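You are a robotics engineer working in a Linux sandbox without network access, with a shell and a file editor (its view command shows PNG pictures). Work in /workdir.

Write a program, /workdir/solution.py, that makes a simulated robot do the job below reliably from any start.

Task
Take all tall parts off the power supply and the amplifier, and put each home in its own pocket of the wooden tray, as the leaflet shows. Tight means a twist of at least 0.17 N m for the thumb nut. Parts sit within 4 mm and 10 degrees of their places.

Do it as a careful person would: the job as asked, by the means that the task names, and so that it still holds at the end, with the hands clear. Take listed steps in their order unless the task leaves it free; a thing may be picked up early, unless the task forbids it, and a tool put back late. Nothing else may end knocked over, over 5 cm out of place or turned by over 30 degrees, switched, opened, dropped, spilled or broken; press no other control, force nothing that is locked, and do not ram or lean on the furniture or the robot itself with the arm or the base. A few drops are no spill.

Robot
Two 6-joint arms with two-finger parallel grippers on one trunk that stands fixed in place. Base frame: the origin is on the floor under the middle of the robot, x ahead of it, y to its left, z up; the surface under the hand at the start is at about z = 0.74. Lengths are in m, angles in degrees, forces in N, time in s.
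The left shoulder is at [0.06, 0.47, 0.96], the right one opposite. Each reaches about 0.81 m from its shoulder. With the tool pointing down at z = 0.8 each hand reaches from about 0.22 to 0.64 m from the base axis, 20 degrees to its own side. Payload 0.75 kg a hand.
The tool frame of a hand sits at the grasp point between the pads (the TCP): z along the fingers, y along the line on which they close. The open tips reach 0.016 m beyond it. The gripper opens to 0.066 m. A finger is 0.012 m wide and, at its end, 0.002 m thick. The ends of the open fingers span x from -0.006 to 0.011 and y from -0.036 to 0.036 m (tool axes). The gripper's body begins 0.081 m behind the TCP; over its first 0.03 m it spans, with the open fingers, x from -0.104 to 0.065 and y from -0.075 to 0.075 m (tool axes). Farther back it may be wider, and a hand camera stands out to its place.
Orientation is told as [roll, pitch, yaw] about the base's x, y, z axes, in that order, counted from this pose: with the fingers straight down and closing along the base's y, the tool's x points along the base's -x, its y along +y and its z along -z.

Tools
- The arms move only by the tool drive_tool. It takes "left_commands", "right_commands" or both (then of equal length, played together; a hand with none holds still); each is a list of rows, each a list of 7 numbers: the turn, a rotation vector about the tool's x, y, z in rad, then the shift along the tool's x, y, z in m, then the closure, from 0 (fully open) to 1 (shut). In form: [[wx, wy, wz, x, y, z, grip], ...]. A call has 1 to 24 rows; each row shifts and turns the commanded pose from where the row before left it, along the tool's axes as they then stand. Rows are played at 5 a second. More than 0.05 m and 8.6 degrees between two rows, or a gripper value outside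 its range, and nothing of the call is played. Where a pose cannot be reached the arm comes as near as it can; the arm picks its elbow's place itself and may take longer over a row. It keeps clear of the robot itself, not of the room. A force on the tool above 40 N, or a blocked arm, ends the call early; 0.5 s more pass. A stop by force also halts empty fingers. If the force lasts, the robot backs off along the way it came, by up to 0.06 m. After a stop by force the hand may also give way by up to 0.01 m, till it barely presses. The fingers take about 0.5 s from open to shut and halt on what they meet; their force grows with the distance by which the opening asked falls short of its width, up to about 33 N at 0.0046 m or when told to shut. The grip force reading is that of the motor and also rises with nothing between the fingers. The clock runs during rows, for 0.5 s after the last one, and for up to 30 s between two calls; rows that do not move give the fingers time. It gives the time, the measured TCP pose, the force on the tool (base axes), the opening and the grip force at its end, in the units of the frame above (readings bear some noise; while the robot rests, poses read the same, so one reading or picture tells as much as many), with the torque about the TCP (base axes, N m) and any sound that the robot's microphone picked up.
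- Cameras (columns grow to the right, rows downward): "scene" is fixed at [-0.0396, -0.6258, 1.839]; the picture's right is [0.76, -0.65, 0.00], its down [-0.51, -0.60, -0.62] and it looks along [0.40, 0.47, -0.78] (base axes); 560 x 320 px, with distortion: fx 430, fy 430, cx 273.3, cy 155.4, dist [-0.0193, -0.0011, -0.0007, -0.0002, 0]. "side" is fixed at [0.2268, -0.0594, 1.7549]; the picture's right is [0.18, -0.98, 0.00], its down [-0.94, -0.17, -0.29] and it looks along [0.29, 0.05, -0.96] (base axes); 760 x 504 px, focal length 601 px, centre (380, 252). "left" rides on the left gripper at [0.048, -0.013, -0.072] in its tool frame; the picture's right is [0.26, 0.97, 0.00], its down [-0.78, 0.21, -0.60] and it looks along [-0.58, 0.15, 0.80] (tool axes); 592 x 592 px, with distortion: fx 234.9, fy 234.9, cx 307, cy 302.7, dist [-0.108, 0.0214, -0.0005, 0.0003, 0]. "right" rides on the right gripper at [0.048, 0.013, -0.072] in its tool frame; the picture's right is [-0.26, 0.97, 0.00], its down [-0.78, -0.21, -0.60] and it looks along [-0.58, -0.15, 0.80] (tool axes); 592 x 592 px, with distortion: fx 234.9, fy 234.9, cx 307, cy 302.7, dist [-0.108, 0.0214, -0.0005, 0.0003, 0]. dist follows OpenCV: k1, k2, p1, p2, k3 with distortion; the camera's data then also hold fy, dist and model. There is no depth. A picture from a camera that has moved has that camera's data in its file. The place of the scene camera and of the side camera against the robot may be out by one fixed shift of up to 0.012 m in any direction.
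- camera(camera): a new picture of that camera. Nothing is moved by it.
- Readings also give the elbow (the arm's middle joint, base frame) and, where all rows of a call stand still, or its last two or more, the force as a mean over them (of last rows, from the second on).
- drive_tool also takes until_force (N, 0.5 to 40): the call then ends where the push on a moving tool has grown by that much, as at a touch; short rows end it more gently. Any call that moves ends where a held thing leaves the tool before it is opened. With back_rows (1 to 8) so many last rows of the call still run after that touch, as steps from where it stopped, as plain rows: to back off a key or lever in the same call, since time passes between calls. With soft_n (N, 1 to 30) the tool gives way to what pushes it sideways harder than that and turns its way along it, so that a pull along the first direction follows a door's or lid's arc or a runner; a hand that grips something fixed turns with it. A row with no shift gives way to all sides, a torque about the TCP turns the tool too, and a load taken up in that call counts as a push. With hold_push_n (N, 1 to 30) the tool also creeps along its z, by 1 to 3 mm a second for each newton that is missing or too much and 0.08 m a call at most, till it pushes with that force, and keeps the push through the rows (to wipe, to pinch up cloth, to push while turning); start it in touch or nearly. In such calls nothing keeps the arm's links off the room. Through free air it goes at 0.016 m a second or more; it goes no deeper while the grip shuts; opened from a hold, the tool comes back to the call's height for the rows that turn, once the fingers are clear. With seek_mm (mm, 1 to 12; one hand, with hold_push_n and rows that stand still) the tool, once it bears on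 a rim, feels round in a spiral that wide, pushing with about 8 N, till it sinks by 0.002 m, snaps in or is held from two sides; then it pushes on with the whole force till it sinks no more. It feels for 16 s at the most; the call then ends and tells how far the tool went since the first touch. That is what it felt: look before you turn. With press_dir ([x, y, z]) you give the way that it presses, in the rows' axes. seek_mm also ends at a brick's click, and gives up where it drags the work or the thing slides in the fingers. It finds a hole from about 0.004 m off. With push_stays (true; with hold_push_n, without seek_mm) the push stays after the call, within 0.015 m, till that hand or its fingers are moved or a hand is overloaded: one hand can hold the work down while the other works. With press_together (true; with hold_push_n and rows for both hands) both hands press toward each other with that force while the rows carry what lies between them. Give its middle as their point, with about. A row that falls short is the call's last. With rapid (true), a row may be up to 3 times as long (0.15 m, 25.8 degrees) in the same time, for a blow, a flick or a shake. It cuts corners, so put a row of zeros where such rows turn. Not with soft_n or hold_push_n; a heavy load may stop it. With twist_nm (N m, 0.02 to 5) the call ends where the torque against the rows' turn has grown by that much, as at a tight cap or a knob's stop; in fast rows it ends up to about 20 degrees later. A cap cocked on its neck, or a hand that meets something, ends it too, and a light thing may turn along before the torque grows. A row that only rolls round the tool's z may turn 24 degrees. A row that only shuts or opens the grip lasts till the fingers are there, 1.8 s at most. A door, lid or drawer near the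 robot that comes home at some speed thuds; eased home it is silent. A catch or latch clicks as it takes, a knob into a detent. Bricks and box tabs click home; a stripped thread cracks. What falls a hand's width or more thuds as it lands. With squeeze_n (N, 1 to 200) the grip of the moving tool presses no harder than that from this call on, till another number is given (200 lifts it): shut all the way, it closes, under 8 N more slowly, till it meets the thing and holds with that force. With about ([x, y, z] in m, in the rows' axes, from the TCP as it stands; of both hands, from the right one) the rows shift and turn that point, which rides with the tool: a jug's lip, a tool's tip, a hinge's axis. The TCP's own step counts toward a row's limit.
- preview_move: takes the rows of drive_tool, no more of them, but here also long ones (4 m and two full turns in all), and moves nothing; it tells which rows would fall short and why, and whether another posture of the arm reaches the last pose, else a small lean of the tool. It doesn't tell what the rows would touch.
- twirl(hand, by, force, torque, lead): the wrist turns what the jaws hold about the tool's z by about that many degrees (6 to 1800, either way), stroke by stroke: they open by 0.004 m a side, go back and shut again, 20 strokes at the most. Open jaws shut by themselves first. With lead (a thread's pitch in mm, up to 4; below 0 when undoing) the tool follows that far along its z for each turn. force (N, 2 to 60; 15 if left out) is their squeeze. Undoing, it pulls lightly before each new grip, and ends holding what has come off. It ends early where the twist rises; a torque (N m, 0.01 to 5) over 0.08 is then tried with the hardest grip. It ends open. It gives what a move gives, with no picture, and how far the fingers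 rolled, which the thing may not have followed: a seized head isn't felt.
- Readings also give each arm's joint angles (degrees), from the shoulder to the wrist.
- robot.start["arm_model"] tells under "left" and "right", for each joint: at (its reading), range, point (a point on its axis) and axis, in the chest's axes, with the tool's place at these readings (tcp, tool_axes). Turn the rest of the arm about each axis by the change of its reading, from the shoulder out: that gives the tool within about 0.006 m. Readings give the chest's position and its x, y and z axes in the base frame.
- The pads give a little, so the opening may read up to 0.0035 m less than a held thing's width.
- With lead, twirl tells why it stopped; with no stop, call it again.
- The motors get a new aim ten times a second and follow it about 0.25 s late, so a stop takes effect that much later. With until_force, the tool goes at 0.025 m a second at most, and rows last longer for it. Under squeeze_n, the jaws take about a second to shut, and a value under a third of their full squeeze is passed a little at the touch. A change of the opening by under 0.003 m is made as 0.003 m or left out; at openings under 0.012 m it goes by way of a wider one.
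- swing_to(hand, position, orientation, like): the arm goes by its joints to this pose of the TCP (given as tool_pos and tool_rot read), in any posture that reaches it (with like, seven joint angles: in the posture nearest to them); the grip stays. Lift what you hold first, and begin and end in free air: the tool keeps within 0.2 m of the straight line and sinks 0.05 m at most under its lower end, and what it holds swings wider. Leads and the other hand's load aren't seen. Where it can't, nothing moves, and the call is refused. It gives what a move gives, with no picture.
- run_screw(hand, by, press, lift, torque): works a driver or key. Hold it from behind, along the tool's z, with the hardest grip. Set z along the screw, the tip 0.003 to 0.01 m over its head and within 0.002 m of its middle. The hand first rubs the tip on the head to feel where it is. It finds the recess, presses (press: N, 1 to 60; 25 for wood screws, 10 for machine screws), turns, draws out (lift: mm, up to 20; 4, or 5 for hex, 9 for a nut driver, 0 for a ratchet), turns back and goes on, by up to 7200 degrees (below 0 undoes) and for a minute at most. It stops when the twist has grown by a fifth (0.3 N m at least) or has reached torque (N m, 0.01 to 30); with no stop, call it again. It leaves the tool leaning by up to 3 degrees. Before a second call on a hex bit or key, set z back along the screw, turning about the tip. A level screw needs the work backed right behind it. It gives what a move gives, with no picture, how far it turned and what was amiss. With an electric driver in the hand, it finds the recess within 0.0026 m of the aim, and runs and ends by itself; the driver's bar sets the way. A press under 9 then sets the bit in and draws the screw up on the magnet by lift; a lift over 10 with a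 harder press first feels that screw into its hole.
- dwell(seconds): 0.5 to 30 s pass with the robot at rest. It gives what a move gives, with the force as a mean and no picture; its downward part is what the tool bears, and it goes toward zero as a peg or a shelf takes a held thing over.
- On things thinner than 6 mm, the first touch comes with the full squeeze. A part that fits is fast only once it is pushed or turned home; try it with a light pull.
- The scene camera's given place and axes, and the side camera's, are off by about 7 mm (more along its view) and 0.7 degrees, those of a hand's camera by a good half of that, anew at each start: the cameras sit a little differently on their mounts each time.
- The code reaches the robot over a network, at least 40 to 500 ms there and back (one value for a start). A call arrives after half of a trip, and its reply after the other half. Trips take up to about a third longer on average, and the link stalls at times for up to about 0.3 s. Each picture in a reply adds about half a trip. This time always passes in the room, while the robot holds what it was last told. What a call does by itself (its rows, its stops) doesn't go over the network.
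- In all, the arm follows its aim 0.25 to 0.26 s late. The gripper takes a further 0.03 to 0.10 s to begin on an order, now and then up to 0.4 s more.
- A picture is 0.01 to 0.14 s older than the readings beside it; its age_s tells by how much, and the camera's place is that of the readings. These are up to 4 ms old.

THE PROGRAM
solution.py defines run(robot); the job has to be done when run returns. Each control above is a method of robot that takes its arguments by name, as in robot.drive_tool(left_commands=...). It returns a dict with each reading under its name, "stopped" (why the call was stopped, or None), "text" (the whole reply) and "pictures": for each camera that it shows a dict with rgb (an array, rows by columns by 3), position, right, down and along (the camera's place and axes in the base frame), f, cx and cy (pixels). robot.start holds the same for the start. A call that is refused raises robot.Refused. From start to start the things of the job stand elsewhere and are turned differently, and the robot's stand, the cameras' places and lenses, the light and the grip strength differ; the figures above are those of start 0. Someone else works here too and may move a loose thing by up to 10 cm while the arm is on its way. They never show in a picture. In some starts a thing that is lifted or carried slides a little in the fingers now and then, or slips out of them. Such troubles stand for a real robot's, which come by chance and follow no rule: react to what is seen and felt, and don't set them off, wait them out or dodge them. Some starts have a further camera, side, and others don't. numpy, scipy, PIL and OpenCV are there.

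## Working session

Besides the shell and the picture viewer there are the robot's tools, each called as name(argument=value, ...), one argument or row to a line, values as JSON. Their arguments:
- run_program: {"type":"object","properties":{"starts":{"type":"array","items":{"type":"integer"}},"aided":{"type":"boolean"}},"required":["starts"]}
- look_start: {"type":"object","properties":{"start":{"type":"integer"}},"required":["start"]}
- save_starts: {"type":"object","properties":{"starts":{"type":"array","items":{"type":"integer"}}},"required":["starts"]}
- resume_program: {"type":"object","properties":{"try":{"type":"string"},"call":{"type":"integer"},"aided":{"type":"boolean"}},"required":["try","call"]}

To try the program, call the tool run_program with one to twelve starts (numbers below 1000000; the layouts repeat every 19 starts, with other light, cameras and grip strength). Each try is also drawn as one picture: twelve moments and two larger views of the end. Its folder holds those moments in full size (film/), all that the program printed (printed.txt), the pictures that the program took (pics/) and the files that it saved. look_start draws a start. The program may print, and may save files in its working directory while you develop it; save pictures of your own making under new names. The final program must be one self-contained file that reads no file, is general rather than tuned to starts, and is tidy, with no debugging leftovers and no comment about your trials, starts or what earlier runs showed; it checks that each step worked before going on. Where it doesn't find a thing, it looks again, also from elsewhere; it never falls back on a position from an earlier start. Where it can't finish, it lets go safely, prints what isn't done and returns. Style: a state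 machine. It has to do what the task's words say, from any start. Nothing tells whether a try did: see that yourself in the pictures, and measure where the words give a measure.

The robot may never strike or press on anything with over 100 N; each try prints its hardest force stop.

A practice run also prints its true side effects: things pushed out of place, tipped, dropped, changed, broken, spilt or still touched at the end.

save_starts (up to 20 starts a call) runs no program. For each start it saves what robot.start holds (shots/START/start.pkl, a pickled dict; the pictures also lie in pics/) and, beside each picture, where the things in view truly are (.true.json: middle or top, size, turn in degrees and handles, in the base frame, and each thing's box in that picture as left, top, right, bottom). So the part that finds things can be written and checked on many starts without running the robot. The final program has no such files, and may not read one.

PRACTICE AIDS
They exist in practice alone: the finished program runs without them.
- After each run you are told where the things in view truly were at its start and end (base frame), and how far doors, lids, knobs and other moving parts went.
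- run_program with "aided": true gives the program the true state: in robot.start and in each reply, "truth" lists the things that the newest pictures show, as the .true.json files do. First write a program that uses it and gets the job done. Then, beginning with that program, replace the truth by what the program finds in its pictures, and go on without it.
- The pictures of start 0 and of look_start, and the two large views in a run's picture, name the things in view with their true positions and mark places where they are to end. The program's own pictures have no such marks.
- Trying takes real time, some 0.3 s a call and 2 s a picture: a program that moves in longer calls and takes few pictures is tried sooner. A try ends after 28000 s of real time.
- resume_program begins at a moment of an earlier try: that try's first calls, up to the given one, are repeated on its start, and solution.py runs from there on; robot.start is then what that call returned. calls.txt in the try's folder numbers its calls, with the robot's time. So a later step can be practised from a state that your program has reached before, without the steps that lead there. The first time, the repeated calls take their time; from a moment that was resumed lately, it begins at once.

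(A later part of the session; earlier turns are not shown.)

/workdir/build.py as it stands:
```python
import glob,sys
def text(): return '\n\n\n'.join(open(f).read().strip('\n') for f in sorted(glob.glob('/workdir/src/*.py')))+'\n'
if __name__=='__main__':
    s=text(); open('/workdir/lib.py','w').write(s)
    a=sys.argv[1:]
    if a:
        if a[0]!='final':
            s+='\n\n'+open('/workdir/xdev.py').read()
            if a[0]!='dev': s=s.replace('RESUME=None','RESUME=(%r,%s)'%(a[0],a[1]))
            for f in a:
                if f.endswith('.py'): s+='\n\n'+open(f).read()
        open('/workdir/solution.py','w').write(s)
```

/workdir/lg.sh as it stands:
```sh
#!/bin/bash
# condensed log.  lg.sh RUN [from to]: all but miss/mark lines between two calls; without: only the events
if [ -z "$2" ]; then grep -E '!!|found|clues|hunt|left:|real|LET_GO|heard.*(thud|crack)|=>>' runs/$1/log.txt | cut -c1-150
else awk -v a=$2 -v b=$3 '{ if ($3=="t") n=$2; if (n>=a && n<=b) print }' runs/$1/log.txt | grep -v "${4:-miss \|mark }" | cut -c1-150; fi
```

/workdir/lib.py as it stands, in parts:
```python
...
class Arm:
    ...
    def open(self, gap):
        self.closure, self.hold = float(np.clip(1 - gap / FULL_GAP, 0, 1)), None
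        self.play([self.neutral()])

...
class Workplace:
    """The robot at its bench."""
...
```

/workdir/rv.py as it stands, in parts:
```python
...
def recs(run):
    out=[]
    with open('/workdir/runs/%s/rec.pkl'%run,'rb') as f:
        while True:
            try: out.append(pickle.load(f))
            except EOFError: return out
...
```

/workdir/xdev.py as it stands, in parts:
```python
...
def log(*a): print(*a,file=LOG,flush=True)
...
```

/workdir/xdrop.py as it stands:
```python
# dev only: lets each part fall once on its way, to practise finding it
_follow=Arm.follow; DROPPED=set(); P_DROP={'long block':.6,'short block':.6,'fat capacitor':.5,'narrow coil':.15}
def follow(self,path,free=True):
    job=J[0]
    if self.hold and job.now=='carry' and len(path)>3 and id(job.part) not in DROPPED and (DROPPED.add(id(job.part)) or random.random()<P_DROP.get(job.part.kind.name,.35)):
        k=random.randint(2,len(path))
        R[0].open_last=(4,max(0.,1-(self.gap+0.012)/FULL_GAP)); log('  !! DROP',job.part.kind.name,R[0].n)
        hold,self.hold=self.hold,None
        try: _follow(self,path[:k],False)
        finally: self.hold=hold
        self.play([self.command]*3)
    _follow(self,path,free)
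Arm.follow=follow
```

View /workdir/v/a.png

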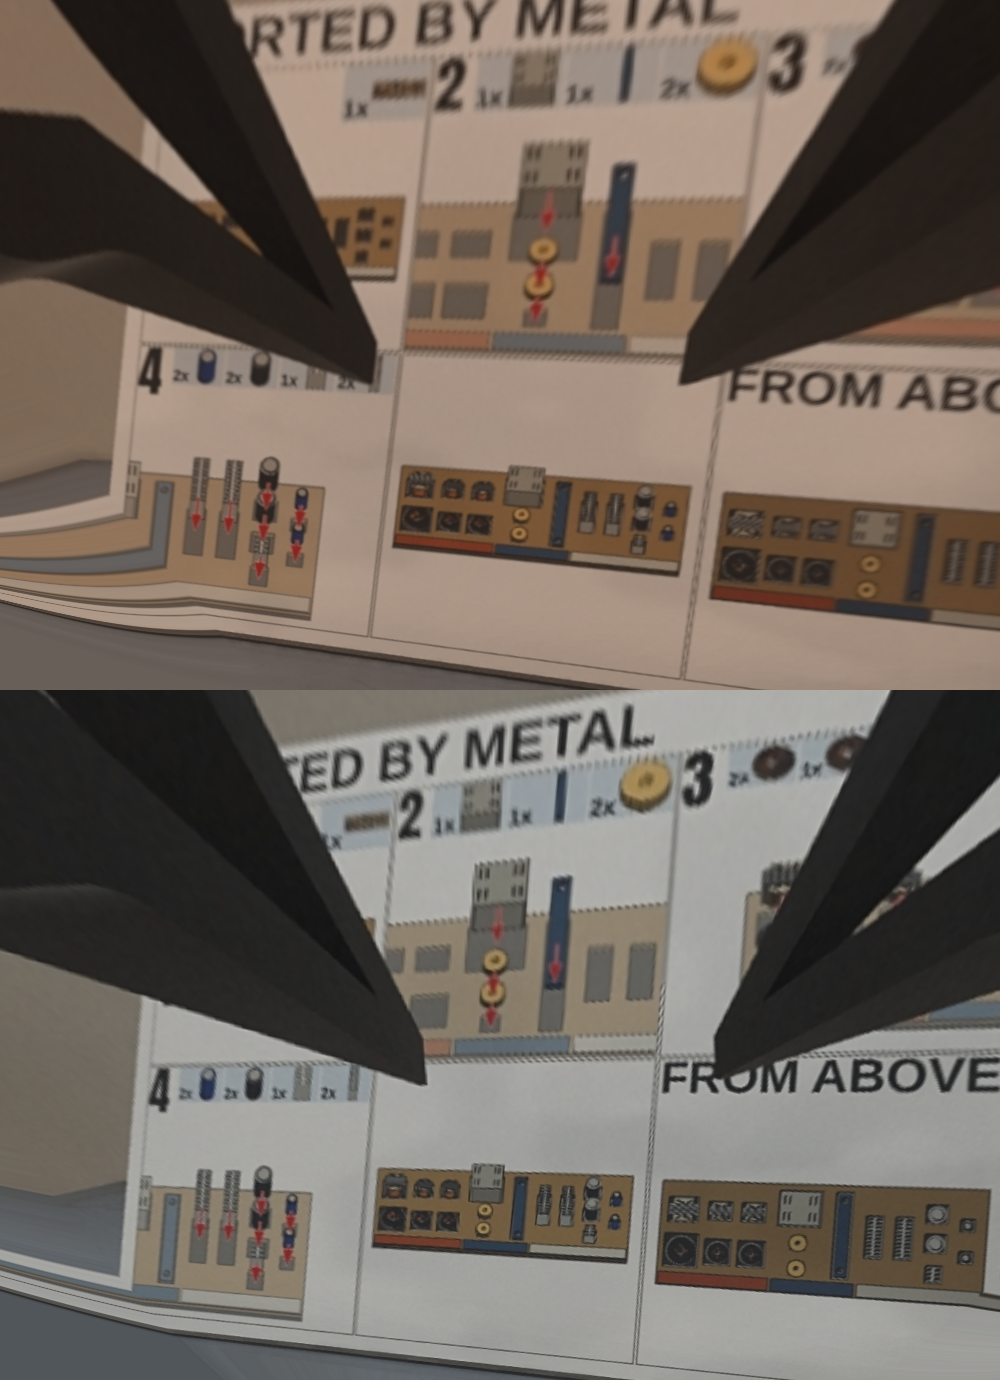

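```bash
cd /workdir; cat > xblind.py <<'EOF'
# dev only: now and then the trail shows nothing, to practise the wider search
_trail=Workplace.trail; BLIND=[False]
def trail(self,part):
    t=_trail(self,part)
    if self.ring==0: BLIND[0]=bool(part.before) and random.random()<.15
    if BLIND[0] and self.ring<2: t.strength[:]=0; t.former=None; log('  !! BLIND',self.ring)
    return t
Workplace.trail=trail
EOF
python3 build.py dev xdrop.py xblind.py; python3 -c "import ast;ast.parse(open('/workdir/solution.py').read())"; cmp lib.py lib023.py && echo same
```

```text
same
```

run_program(
  starts=[300,302,303,308,311,313],
  aided=true,
)

```text
start 300: the program ran to its end; ended at 3566 s after 1443 calls; force stops 0; side effects: none; picture: runs/025_start300/film.png
truly, at the start (base frame, m): pocket tray middle [0.476, -0.069, 0.746], turned 94.0 degrees; main transformer middle [0.51, 0.333, 0.764], turned -90.0 degrees; little choke middle [0.578, 0.25, 0.76], turned -90.0 degrees; little choke middle [0.442, 0.25, 0.76], turned -90.0 degrees; wide ring coil middle [0.51, 0.25, 0.755], turned -90.0 degrees; narrow ring coil middle [0.442, -0.341, 0.753], turned -90.0 degrees; narrow ring coil middle [0.442, -0.449, 0.753], turned -90.0 degrees; long cooling block middle [0.566, -0.341, 0.764], turned -90.0 degrees; long cooling block middle [0.566, -0.449, 0.764], turned -90.0 degrees; short cooling block middle [0.465, -0.395, 0.759], turned -90.0 degrees; fat capacitor middle [0.58, -0.395, 0.765], turned -90.0 degrees; fat capacitor middle [0.526, -0.395, 0.765], turned -90.0 degrees; slim capacitor middle [0.499, -0.341, 0.759], turned -90.0 degrees; slim capacitor middle [0.499, -0.449, 0.759], turned -90.0 degrees; shield cover middle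 [0.401, 0.386, 0.767], turned -16.0 degrees; steel brace middle [0.51, 0.333, 0.793], turned -90.0 degrees
truly, at the end (base frame, m): pocket tray middle [0.476, -0.068, 0.746], turned 94.0 degrees; main transformer middle [0.454, -0.256, 0.763], turned 94.0 degrees; little choke middle [0.451, -0.203, 0.759], turned 102.0 degrees; little choke middle [0.447, -0.153, 0.759], turned 95.0 degrees; wide ring coil middle [0.516, -0.251, 0.755], turned -131.0 degrees; narrow ring coil middle [0.513, -0.197, 0.753], turned -57.0 degrees; narrow ring coil middle [0.51, -0.151, 0.753], turned -56.0 degrees; long cooling block middle [0.461, 0.012, 0.763], turned -86.0 degrees; long cooling block middle [0.461, 0.049, 0.763], turned 94.0 degrees; short cooling block middle [0.505, 0.092, 0.758], turned 94.0 degrees; fat capacitor middle [0.42, 0.086, 0.764], turned -179.0 degrees; fat capacitor middle [0.46, 0.089, 0.764], turned 21.0 degrees; slim capacitor middle [0.475, 0.129, 0.758], turned -40.0 degrees; slim capacitor middle [0.43, 0.126, 0.758], turned -26.0 degrees; shield cover middle [0.435, -0.093, 0.767], turned 94.0 degrees; steel brace middle [0.466, -0.029, 0.75], turned -86.0 degrees
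carry: the brace left the left hand
pull: stopped in row 6 (left hand): the held thing left the tool; the commanded pose is now the measured one
search: the brace wasn't found
carry: the cover left the left hand
carry: the choke left the left hand
carry: the choke left the left hand
carry: stopped in row 7 (left hand): the held thing left the tool; the commanded pose is now the measured one
carry: the transformer left the left hand
carry: stopped in row 13 (right hand): the held thing left the tool; the commanded pose is now the measured one
carry: stopped in row 11 (right hand): the held thing left the tool; the commanded pose is now the measured one
carry: the short block left the right hand
carry: the long block left the right hand
search: the long block wasn't found
carry: the fat capacitor left the right hand
All parts are in their pockets.

start 302: the program ran to its end; ended at 3096 s after 1315 calls; force stops 0; side effects: none; picture: runs/025_start302/film.png
truly, at the start (base frame, m): pocket tray middle [0.52, 0.008, 0.746], turned 90.0 degrees; main transformer middle [0.51, 0.383, 0.764], turned -90.0 degrees; little choke middle [0.578, 0.3, 0.76], turned -90.0 degrees; little choke middle [0.442, 0.3, 0.76], turned -90.0 degrees; wide ring coil middle [0.51, 0.3, 0.755], turned -90.0 degrees; narrow ring coil middle [0.442, -0.291, 0.753], turned -90.0 degrees; narrow ring coil middle [0.442, -0.399, 0.753], turned -90.0 degrees; long cooling block middle [0.566, -0.291, 0.764], turned -90.0 degrees; long cooling block middle [0.566, -0.399, 0.764], turned -90.0 degrees; short cooling block middle [0.465, -0.345, 0.759], turned -90.0 degrees; fat capacitor middle [0.58, -0.345, 0.765], turned -90.0 degrees; fat capacitor middle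 [0.526, -0.345, 0.765], turned -90.0 degrees; slim capacitor middle [0.499, -0.291, 0.759], turned -90.0 degrees; slim capacitor middle [0.499, -0.399, 0.759], turned -90.0 degrees; shield cover middle [0.476, 0.522, 0.761], turned -64.0 degrees; steel brace middle [0.51, 0.383, 0.793], turned -90.0 degrees
truly, at the end (base frame, m): pocket tray middle [0.52, 0.007, 0.746], turned 90.0 degrees; main transformer middle [0.485, -0.179, 0.763], turned 90.0 degrees; little choke middle [0.483, -0.125, 0.759], turned 90.0 degrees; little choke middle [0.485, -0.076, 0.76], turned 90.0 degrees; wide ring coil middle [0.547, -0.177, 0.755], turned -166.0 degrees; narrow ring coil middle [0.547, -0.125, 0.753], turned -90.0 degrees; narrow ring coil middle [0.546, -0.077, 0.753], turned -15.0 degrees; long cooling block middle [0.512, 0.086, 0.763], turned 90.0 degrees; long cooling block middle [0.511, 0.125, 0.763], turned 90.0 degrees; short cooling block middle [0.559, 0.165, 0.758], turned -90.0 degrees; fat capacitor middle [0.476, 0.165, 0.764], turned -15.0 degrees; fat capacitor middle [0.515, 0.164, 0.764], turned 91.0 degrees; slim capacitor middle [0.49, 0.203, 0.758], turned -54.0 degrees; slim capacitor middle [0.533, 0.203, 0.758], turned -110.0 degrees; shield cover middle [0.477, -0.013, 0.767], turned 90.0 degrees; steel brace middle [0.513, 0.046, 0.75], turned -90.0 degrees
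carry: the nut left the left hand
carry: the nut left the left hand
search: the nut wasn't found
carry: the wide coil left the left hand
carry: the transformer left the left hand
carry: the short block left the right hand
carry: the slim capacitor left the right hand
carry: the slim capacitor left the right hand
carry: the long block left the right hand
carry: the long block left the right hand
carry: the fat capacitor left the right hand
search: the fat capacitor wasn't found
All parts are in their pockets.

start 303: the program ran to its end; ended at 2544 s after 1169 calls; force stops 0; side effects: none; picture: runs/025_start303/film.png
truly, at the start (base frame, m): pocket tray middle [0.441, -0.016, 0.746], turned 88.0 degrees; main transformer middle [0.46, 0.383, 0.764], turned -90.0 degrees; little choke middle [0.528, 0.3, 0.76], turned -90.0 degrees; little choke middle [0.392, 0.3, 0.76], turned -90.0 degrees; wide ring coil middle [0.46, 0.3, 0.755], turned -90.0 degrees; narrow ring coil middle [0.392, -0.291, 0.753], turned -90.0 degrees; narrow ring coil middle [0.392, -0.399, 0.753], turned -90.0 degrees; long cooling block middle [0.516, -0.291, 0.764], turned -90.0 degrees; long cooling block middle [0.516, -0.399, 0.764], turned -90.0 degrees; short cooling block middle [0.415, -0.345, 0.759], turned -90.0 degrees; fat capacitor middle [0.53, -0.345, 0.765], turned -90.0 degrees; fat capacitor middle [0.476, -0.345, 0.765], turned -90.0 degrees; slim capacitor middle [0.449, -0.291, 0.759], turned -90.0 degrees; slim capacitor middle [0.449, -0.399, 0.759], turned -90.0 degrees; shield cover middle [0.672, 0.325, 0.761], turned -140.0 degrees; steel brace middle [0.46, 0.383, 0.793], turned -90.0 degrees
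truly, at the end (base frame, m): pocket tray middle [0.442, -0.017, 0.746], turned 88.0 degrees; main transformer middle [0.397, -0.201, 0.763], turned 88.0 degrees; little choke middle [0.4, -0.147, 0.759], turned 89.0 degrees; little choke middle [0.403, -0.101, 0.759], turned 85.0 degrees; wide ring coil middle [0.462, -0.205, 0.755], turned -124.0 degrees; narrow ring coil middle [0.464, -0.103, 0.753], turned -77.0 degrees; narrow ring coil middle [0.463, -0.149, 0.753], turned -64.0 degrees; long cooling block middle [0.437, 0.062, 0.763], turned -93.0 degrees; long cooling block middle [0.437, 0.1, 0.763], turned 87.0 degrees; short cooling block middle [0.489, 0.139, 0.758], turned -93.0 degrees; fat capacitor middle [0.403, 0.142, 0.764], turned 88.0 degrees; fat capacitor middle [0.444, 0.141, 0.764], turned -32.0 degrees; slim capacitor middle [0.419, 0.181, 0.758], turned -51.0 degrees; slim capacitor middle [0.463, 0.179, 0.758], turned -18.0 degrees; shield cover middle [0.398, -0.036, 0.767], turned -92.0 degrees; steel brace middle [0.436, 0.022, 0.75], turned -92.0 degrees
carry: the nut left the left hand
carry: the choke left the left hand
carry: the choke left the left hand
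carry: the short block left the right hand
carry: the slim capacitor left the right hand
carry: the long block left the right hand
carry: the long block left the right hand
All parts are in their pockets.

start 308: the program ran to its end; ended at 2628 s after 1109 calls; force stops 0; side effects: none; picture: runs/025_start308/film.png
truly, at the start (base frame, m): pocket tray middle [0.528, -0.003, 0.746], turned -87.0 degrees; main transformer middle [0.51, 0.383, 0.764], turned -90.0 degrees; little choke middle [0.578, 0.3, 0.76], turned -90.0 degrees; little choke middle [0.442, 0.3, 0.76], turned -90.0 degrees; wide ring coil middle [0.51, 0.3, 0.755], turned -90.0 degrees; narrow ring coil middle [0.442, -0.291, 0.753], turned -90.0 degrees; narrow ring coil middle [0.442, -0.399, 0.753], turned -90.0 degrees; long cooling block middle [0.566, -0.291, 0.764], turned -90.0 degrees; long cooling block middle [0.566, -0.399, 0.764], turned -90.0 degrees; short cooling block middle [0.465, -0.345, 0.759], turned -90.0 degrees; fat capacitor middle [0.58, -0.345, 0.765], turned -90.0 degrees; fat capacitor middle [0.526, -0.345, 0.765], turned -90.0 degrees; slim capacitor middle [0.499, -0.291, 0.759], turned -90.0 degrees; slim capacitor middle [0.499, -0.399, 0.759], turned -90.0 degrees; shield cover middle [0.387, 0.255, 0.766], turned 86.0 degrees; steel brace middle [0.51, 0.383, 0.793], turned -90.0 degrees
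truly, at the end (base frame, m): pocket tray middle [0.527, -0.001, 0.746], turned -87.0 degrees; main transformer middle [0.553, 0.187, 0.763], turned -87.0 degrees; little choke middle [0.558, 0.131, 0.759], turned -87.0 degrees; little choke middle [0.559, 0.084, 0.759], turned -87.0 degrees; wide ring coil middle [0.494, 0.183, 0.755], turned -102.0 degrees; narrow ring coil middle [0.495, 0.13, 0.753], turned -116.0 degrees; narrow ring coil middle [0.498, 0.081, 0.753], turned -103.0 degrees; long cooling block middle [0.539, -0.081, 0.763], turned -87.0 degrees; long cooling block middle [0.54, -0.119, 0.763], turned -87.0 degrees; short cooling block middle [0.496, -0.162, 0.758], turned -87.0 degrees; fat capacitor middle [0.578, -0.157, 0.764], turned -72.0 degrees; fat capacitor middle [0.538, -0.158, 0.764], turned -72.0 degrees; slim capacitor middle [0.524, -0.198, 0.758], turned -72.0 degrees; slim capacitor middle [0.568, -0.196, 0.758], turned -130.0 degrees; shield cover middle [0.572, 0.019, 0.767], turned -87.0 degrees; steel brace middle [0.538, -0.04, 0.75], turned 93.0 degrees
carry: the nut left the left hand
carry: the choke left the left hand
search: the choke wasn't found
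carry: the transformer left the left hand
carry: the short block left the right hand
carry: the slim capacitor left the right hand
carry: the long block left the right hand
search: the long block wasn't found
All parts are in their pockets.

start 311: the program ran to its end; ended at 2226 s after 915 calls; force stops 0; side effects: none; picture: runs/025_start311/film.png
truly, at the start (base frame, m): pocket tray middle [0.505, -0.012, 0.746], turned -90.0 degrees; main transformer middle [0.51, 0.383, 0.764], turned -90.0 degrees; little choke middle [0.578, 0.3, 0.76], turned -90.0 degrees; little choke middle [0.442, 0.3, 0.76], turned -90.0 degrees; wide ring coil middle [0.51, 0.3, 0.755], turned -90.0 degrees; narrow ring coil middle [0.442, -0.291, 0.753], turned -90.0 degrees; narrow ring coil middle [0.442, -0.399, 0.753], turned -90.0 degrees; long cooling block middle [0.566, -0.291, 0.764], turned -90.0 degrees; long cooling block middle [0.566, -0.399, 0.764], turned -90.0 degrees; short cooling block middle [0.465, -0.345, 0.759], turned -90.0 degrees; fat capacitor middle [0.58, -0.345, 0.765], turned -90.0 degrees; fat capacitor middle [0.526, -0.345, 0.765], turned -90.0 degrees; slim capacitor middle [0.499, -0.291, 0.759], turned -90.0 degrees; slim capacitor middle [0.499, -0.399, 0.759], turned -90.0 degrees; shield cover middle [0.628, 0.381, 0.767], turned -45.0 degrees; steel brace middle [0.51, 0.383, 0.793], turned -90.0 degrees
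truly, at the end (base frame, m): pocket tray middle [0.505, -0.013, 0.746], turned -90.0 degrees; main transformer middle [0.539, 0.174, 0.763], turned -89.0 degrees; little choke middle [0.54, 0.118, 0.759], turned -90.0 degrees; little choke middle [0.542, 0.071, 0.759], turned -90.0 degrees; wide ring coil middle [0.479, 0.173, 0.755], turned -105.0 degrees; narrow ring coil middle [0.477, 0.071, 0.753], turned 30.0 degrees; narrow ring coil middle [0.479, 0.119, 0.753], turned -61.0 degrees; long cooling block middle [0.512, -0.093, 0.763], turned -90.0 degrees; long cooling block middle [0.512, -0.13, 0.763], turned -90.0 degrees; short cooling block middle [0.466, -0.17, 0.758], turned -90.0 degrees; fat capacitor middle [0.55, -0.17, 0.764], turned -120.0 degrees; fat capacitor middle [0.507, -0.171, 0.764], turned -74.0 degrees; slim capacitor middle [0.49, -0.209, 0.758], turned -74.0 degrees; slim capacitor middle [0.534, -0.209, 0.758], turned -48.0 degrees; shield cover middle [0.55, 0.007, 0.767], turned -90.0 degrees; steel brace middle [0.513, -0.051, 0.75], turned 90.0 degrees
carry: the nut left the left hand
carry: the wide coil left the left hand
carry: the short block left the right hand
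carry: the slim capacitor left the right hand
carry: the fat capacitor left the right hand
All parts are in their pockets.

start 313: the program ran to its end; ended at 3250 s after 1398 calls; force stops 0; side effects: none; picture: runs/025_start313/film.png
truly, at the start (base frame, m): pocket tray middle [0.502, -0.038, 0.746], turned 82.0 degrees; main transformer middle [0.51, 0.333, 0.764], turned -90.0 degrees; little choke middle [0.578, 0.25, 0.76], turned -90.0 degrees; little choke middle [0.442, 0.25, 0.76], turned -90.0 degrees; wide ring coil middle [0.51, 0.25, 0.755], turned -90.0 degrees; narrow ring coil middle [0.442, -0.341, 0.753], turned -90.0 degrees; narrow ring coil middle [0.442, -0.449, 0.753], turned -90.0 degrees; long cooling block middle [0.566, -0.341, 0.764], turned -90.0 degrees; long cooling block middle [0.566, -0.449, 0.764], turned -90.0 degrees; short cooling block middle [0.465, -0.395, 0.759], turned -90.0 degrees; fat capacitor middle [0.58, -0.395, 0.765], turned -90.0 degrees; fat capacitor middle [0.526, -0.395, 0.765], turned -90.0 degrees; slim capacitor middle [0.499, -0.341, 0.759], turned -90.0 degrees; slim capacitor middle [0.499, -0.449, 0.759], turned -90.0 degrees; shield cover middle [0.477, 0.458, 0.761], turned 109.0 degrees; steel brace middle [0.51, 0.333, 0.793], turned -90.0 degrees
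truly, at the end (base frame, m): pocket tray middle [0.502, -0.038, 0.746], turned 82.0 degrees; main transformer middle [0.442, -0.216, 0.763], turned 82.0 degrees; little choke middle [0.449, -0.163, 0.759], turned 82.0 degrees; little choke middle [0.453, -0.116, 0.759], turned 82.0 degrees; wide ring coil middle [0.504, -0.224, 0.755], turned -158.0 degrees; narrow ring coil middle [0.518, -0.124, 0.753], turned 103.0 degrees; narrow ring coil middle [0.51, -0.171, 0.753], turned -52.0 degrees; long cooling block middle [0.507, 0.041, 0.763], turned 82.0 degrees; long cooling block middle [0.512, 0.081, 0.763], turned 82.0 degrees; short cooling block middle [0.565, 0.111, 0.758], turned 82.0 degrees; fat capacitor middle [0.481, 0.126, 0.764], turned -24.0 degrees; fat capacitor middle [0.521, 0.119, 0.764], turned -14.0 degrees; slim capacitor middle [0.499, 0.162, 0.758], turned -22.0 degrees; slim capacitor middle [0.543, 0.156, 0.758], turned -8.0 degrees; shield cover middle [0.455, -0.052, 0.767], turned 82.0 degrees; steel brace middle [0.501, 0.001, 0.75], turned 82.0 degrees
carry: the narrow coil left the right hand
carry: the choke left the left hand
carry: the transformer left the left hand
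carry: the long block left the right hand
search: the long block wasn't found
search: the long block wasn't found
grip: the fingers didn't get down round the long block
grip: the fingers didn't get down round the long block
carry: the fat capacitor left the right hand
carry: the fat capacitor left the right hand
All parts are in their pockets.
```

```bash
cd /workdir; python3 build.py final; cmp solution.py lib023.py && echo "solution.py = tested final build"; for r in 300 302 303 308 311 313; do echo "== $r"; ./lg.sh 025_start$r | grep -E "left:|BLIND|wasn't|EXC|real|LET_GO|didn't" | cut -c1-130; done
```

```text
solution.py = tested final build
== 300
  !! BLIND 0
  !! search brace 339 the brace wasn't found
  !! BLIND 1
  left: [3, 4] []
  left: [4] []
  !! BLIND 0
  !! BLIND 0
  !! search long block 1147 the long block wasn't found
  !! BLIND 1
  left: [] []
real 3247 cpu 975 sim 3566
== 302
  !! BLIND 0
  !! search nut 262 the nut wasn't found
  !! BLIND 1
  left: [3, 4] []
  left: [4] []
  !! BLIND 0
  !! search fat capacitor 1141 the fat capacitor wasn't found
  !! BLIND 1
  left: [] []
real 2397 cpu 463 sim 3096
== 303
  left: [3, 4] []
  left: [4] []
  left: [] []
real 1994 cpu 350 sim 2544
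== 308
  left: [3, 4] []
  !! BLIND 0
  !! search choke 557 the choke wasn't found
  !! BLIND 1
  left: [4] []
  !! BLIND 0
  !! search long block 935 the long block wasn't found
  !! BLIND 1
  left: [] []
real 2402 cpu 710 sim 2628
== 311
  left: [3, 4] []
  left: [4] []
  left: [] []
real 1590 cpu 244 sim 2226
== 313
  left: [3, 4] []
  left: [4] []
  !! BLIND 0
  !! search long block 968 the long block wasn't found
  !! BLIND 1
  !! search long block 1015 the long block wasn't found
  !! grip long block 1054 the fingers didn't get down round the long block
  !! grip long block 1102 the fingers didn't get down round the long block
  left: [] []
real 2782 cpu 758 sim 3250
```

```bash
cd /workdir; cat > t.py <<'EOF'
from t_find import *
for s in (300,302,303,308,311,313):
    R=[k for w,k in recs('025_start%d'%s) if w=='fit' and k['state']=='inspect']
    th=R[-1]['truth']; print(s,[(t['name'],t['tilt'],t['yaw']) for t in th if t['tilt']>1])
EOF
python3 t.py; grep -n "choke" runs/025_start300/log.txt | cut -c1-140 | tail -32
```

```text
300 [('long cooling block', 180, 94.0)]
302 [('little choke', 5, 90.0), ('short cooling block', 180, -90.0)]
303 []
308 []
311 []
313 [('long cooling block', 180, 82.0)]
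591:    fit choke [624] 0.67 131 | 0.2 -0.2 0.0 | 0.0 -0.0 0.3
610:    fit choke [640] 0.67 131 | 0.6 1.6 0.1 | 0.0 -0.1 0.1
611:    fit choke [640] 0.67 130 | 0.6 1.7 0.6 | 0.0 -0.1 0.1
613:  => 0s choke loose right lean 10 cost 0.3 stance 0.0 home
616:    fit choke [646] 0.65 136 | 0.4 0.7 0.0 | 0.0 -0.0 0.0
639:    fit choke [664] 0.56 136 | 1.0 0.9 0.3 | 0.1 0.1 -0.5
640:    fit choke [664] 0.58 154 | 0.7 1.0 0.9 | 0.8 0.1 -0.0
642:  => 2s choke mounted left lean 0 cost 4.1  [0.403, 0.026, 0.765] tilt 0 yaw -120
646:    fit choke [670] 0.69 130 | 0.1 0.1 0.0 | -0.0 0.0 -0.0
659:  !! DROP choke 677
660:  !! carry choke 679 the choke left the left hand
664:    clues choke (0.443 0.139: 1.70) (0.435 0.253: 0.00) (0.456 0.185: 0.32) (0.567 -0.441: 0.12) (0.456 0.095: 0.09)
670:    hunt choke [687, 689, 692] 17s M 1.20 (0.57 443, fav 0.25) [0.441, 0.14, 0.766] tilt 0 yaw -105 TRUE d [-7, 3, 1] tilt 0 yaw -105.0
671:  found choke [0.441, 0.14, 0.766] tilt 0 yaw -105 TRUE d [-7, 3, 1] tilt 0 yaw -105.0
673:  => 2s choke loose left lean 0 cost 4.1  [0.403, 0.026, 0.765] tilt 0 yaw -120
677:    fit choke [698] 0.66 131 | -0.0 -0.1 -0.0 | -0.0 0.0 -0.1
689:  !! carry choke 706 stopped in row 7 (left hand): the held thing left the tool; the commanded pose is now the measured one
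693:    clues choke (0.427 0.070: 1.55) (0.441 0.140: 0.00) (0.595 -0.457: 0.13) (0.450 0.111: 0.15) (0.559 -0.343: 0.13)
699:    hunt choke [715, 717, 720] 16s M 1.21 (0.58 443, fav 0.25) [0.426, 0.069, 0.765] tilt 0 yaw -114 TRUE d [-6, 3, 0] tilt 0 yaw -114.0
700:  found choke [0.426, 0.069, 0.765] tilt 0 yaw -114 TRUE d [-6, 3, 0] tilt 0 yaw -114.0
702:  => 0s choke loose right lean 20 cost 2.1  home
705:    fit choke [726] 0.57 156 | -0.2 0.7 0.1 | -0.0 -0.0 -0.5
729:    fit choke [747] 0.60 128 | 0.0 0.3 0.1 | -0.1 -0.1 -0.3
730:    fit choke [747] 0.61 127 | 0.0 0.5 0.5 | -0.3 -0.1 -0.3
925:    fit choke [931, 933, 936] 0.40 388 | 1.2 0.6 0.2 | -0.1 -0.1 3.1
926:    fit choke [931, 933, 936] 0.45 453 | -0.4 -0.3 0.8 | -1.2 4.2 7.5
938:    fit choke [938, 940, 943] 0.53 400 | 0.3 1.5 0.8 | -0.1 0.1 0.4
939:    fit choke [938, 940, 943] 0.56 406 | 0.4 1.0 1.0 | -1.7 -0.3 0.9
1437:    fit choke [1414, 1416, 1419] 0.44 391 | 1.2 0.2 0.4 | -0.2 -0.2 3.9
1438:    fit choke [1414, 1416, 1419] 0.56 401 | 0.8 0.0 0.6 | 0.1 -2.3 7.6
1451:    fit choke [1421, 1423, 1426] 0.53 404 | 0.2 1.0 0.7 | -0.6 -0.1 0.1
1452:    fit choke [1421, 1423, 1426] 0.56 408 | 0.8 1.0 0.7 | -0.9 -3.2 1.0
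```

```bash
cd /workdir && cmp solution.py lib023.py && echo same && wc -l solution.py && python3 -c "import ast,sys; ast.parse(open('solution.py').read()); print('parses')" && grep -nE "open\(|pickle|imread|imwrite|np\.load|np\.save|truth|\.json" solution.py; ls; sed -n 1,60p solution.py
```

```text
same
2405 solution.py
parses
1259:    def open(self, gap):
1947:                arm.open(FULL_GAP)
1985:                arm.open(FULL_GAP)
2175:            arm.open(FULL_GAP)
2190:        arm.open(self.leg.width + self.leg.stance.wider + 2 * self.leg.stance.play + MM)
2243:            arm.open(self.leg.width + 2 * PLAY + 2 * MM)
2327:        arm.open(max(self.leg.width, arm.gap) + 2 * PLAY)
2329:        arm.open(FULL_GAP)
2361:            arm.open(arm.gap + 2 * PLAY)
__pycache__
armfit.py
ba_arm.py
ba_board.py
ba_finger.py
ba_tray.py
board.pkl
build.py
cal0.pkl
cal0.py
cal1.pkl
cases
close.pkl
dev.py
e.py
ed.py
end023.txt
end024.txt
fit0.pkl
fit0.py
fitshape.py
fric.py
geo.py
lag.pkl
lg.sh
lib.py
lib020.py
lib021.py
lib023.py
mk_views.py
pics
plot.py
runs
rv.py
shots
show.py
solution.py
src
src_012
src_016
src_020
src_021
src_023
start0
t.py
t2.py
t_cal.py
t_clue.py
t_cred.py
t_drift.py
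t_edge.py
t_end.py
t_end2.py
t_exact.py
t_find.py
t_fr.py
t_lag.py
t_long.py
t_mc.py
t_nov.py
t_nut.py
t_nut2.py
t_paint.py
t_plan.py
t_refit.py
t_replay.py
t_round.py
t_round2.py
t_rp.py
t_sd.py
t_shape.py
t_shape2.py
t_sheet.py
t_stuck.py
t_sup.py
t_tau.py
t_tau2.py
t_tint.py
t_unused.py
t_v.py
t_win.py
tau.pkl
trace.py
tray.pkl
v
views.pkl
x1.py
x2.py
x3.py
x4.py
x5.py
x6.py
xblind.py
xcover.py
xdev.py
xdrop.py
xlib.py
xres.py
"""Strips the power supply and the amplifier and sorts their tall parts into the tray.

The arms' readings are some millimetres and degrees off, so the program first calibrates
each arm against what its camera sees (fingers, tray, boards) and then works in that
corrected frame.  Every part is carried by a planned grasp, directly or by way of a
put-down that both hands reach, and is looked at before and after each step.
Lengths are in metres unless a table says millimetres; poses are 4 x 4 matrices.
"""
import enum
import functools
import itertools
import math
from dataclasses import dataclass

import cv2
import numpy as np
from scipy.spatial import ConvexHull
from scipy.spatial.transform import Rotation

MM = 0.001
DEG = math.pi / 180
UP = np.array([0.0, 0.0, 1.0])


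# ---------------------------------------------------------------- geometry

def rot_x(a):
    c, s = math.cos(a), math.sin(a)
    return np.array([[1, 0, 0], [0, c, -s], [0, s, c]])


def rot_y(a):
    c, s = math.cos(a), math.sin(a)
    return np.array([[c, 0, s], [0, 1, 0], [-s, 0, c]])


def rot_z(a):
    c, s = math.cos(a), math.sin(a)
    return np.array([[c, -s, 0], [s, c, 0], [0, 0, 1]])


def rot_of(vector):
    return cv2.Rodrigues(np.asarray(vector, float))[0]


def rotvec_of(R):
    return Rotation.from_matrix(R).as_rotvec()


def pose(R=None, p=(0, 0, 0)):
    T = np.eye(4)
    if R is not None:
        T[:3, :3] = R
    T[:3, 3] = p
    return T


def flat_pose(x, y, z, yaw):
    return pose(rot_z(yaw), (x, y, z))
```

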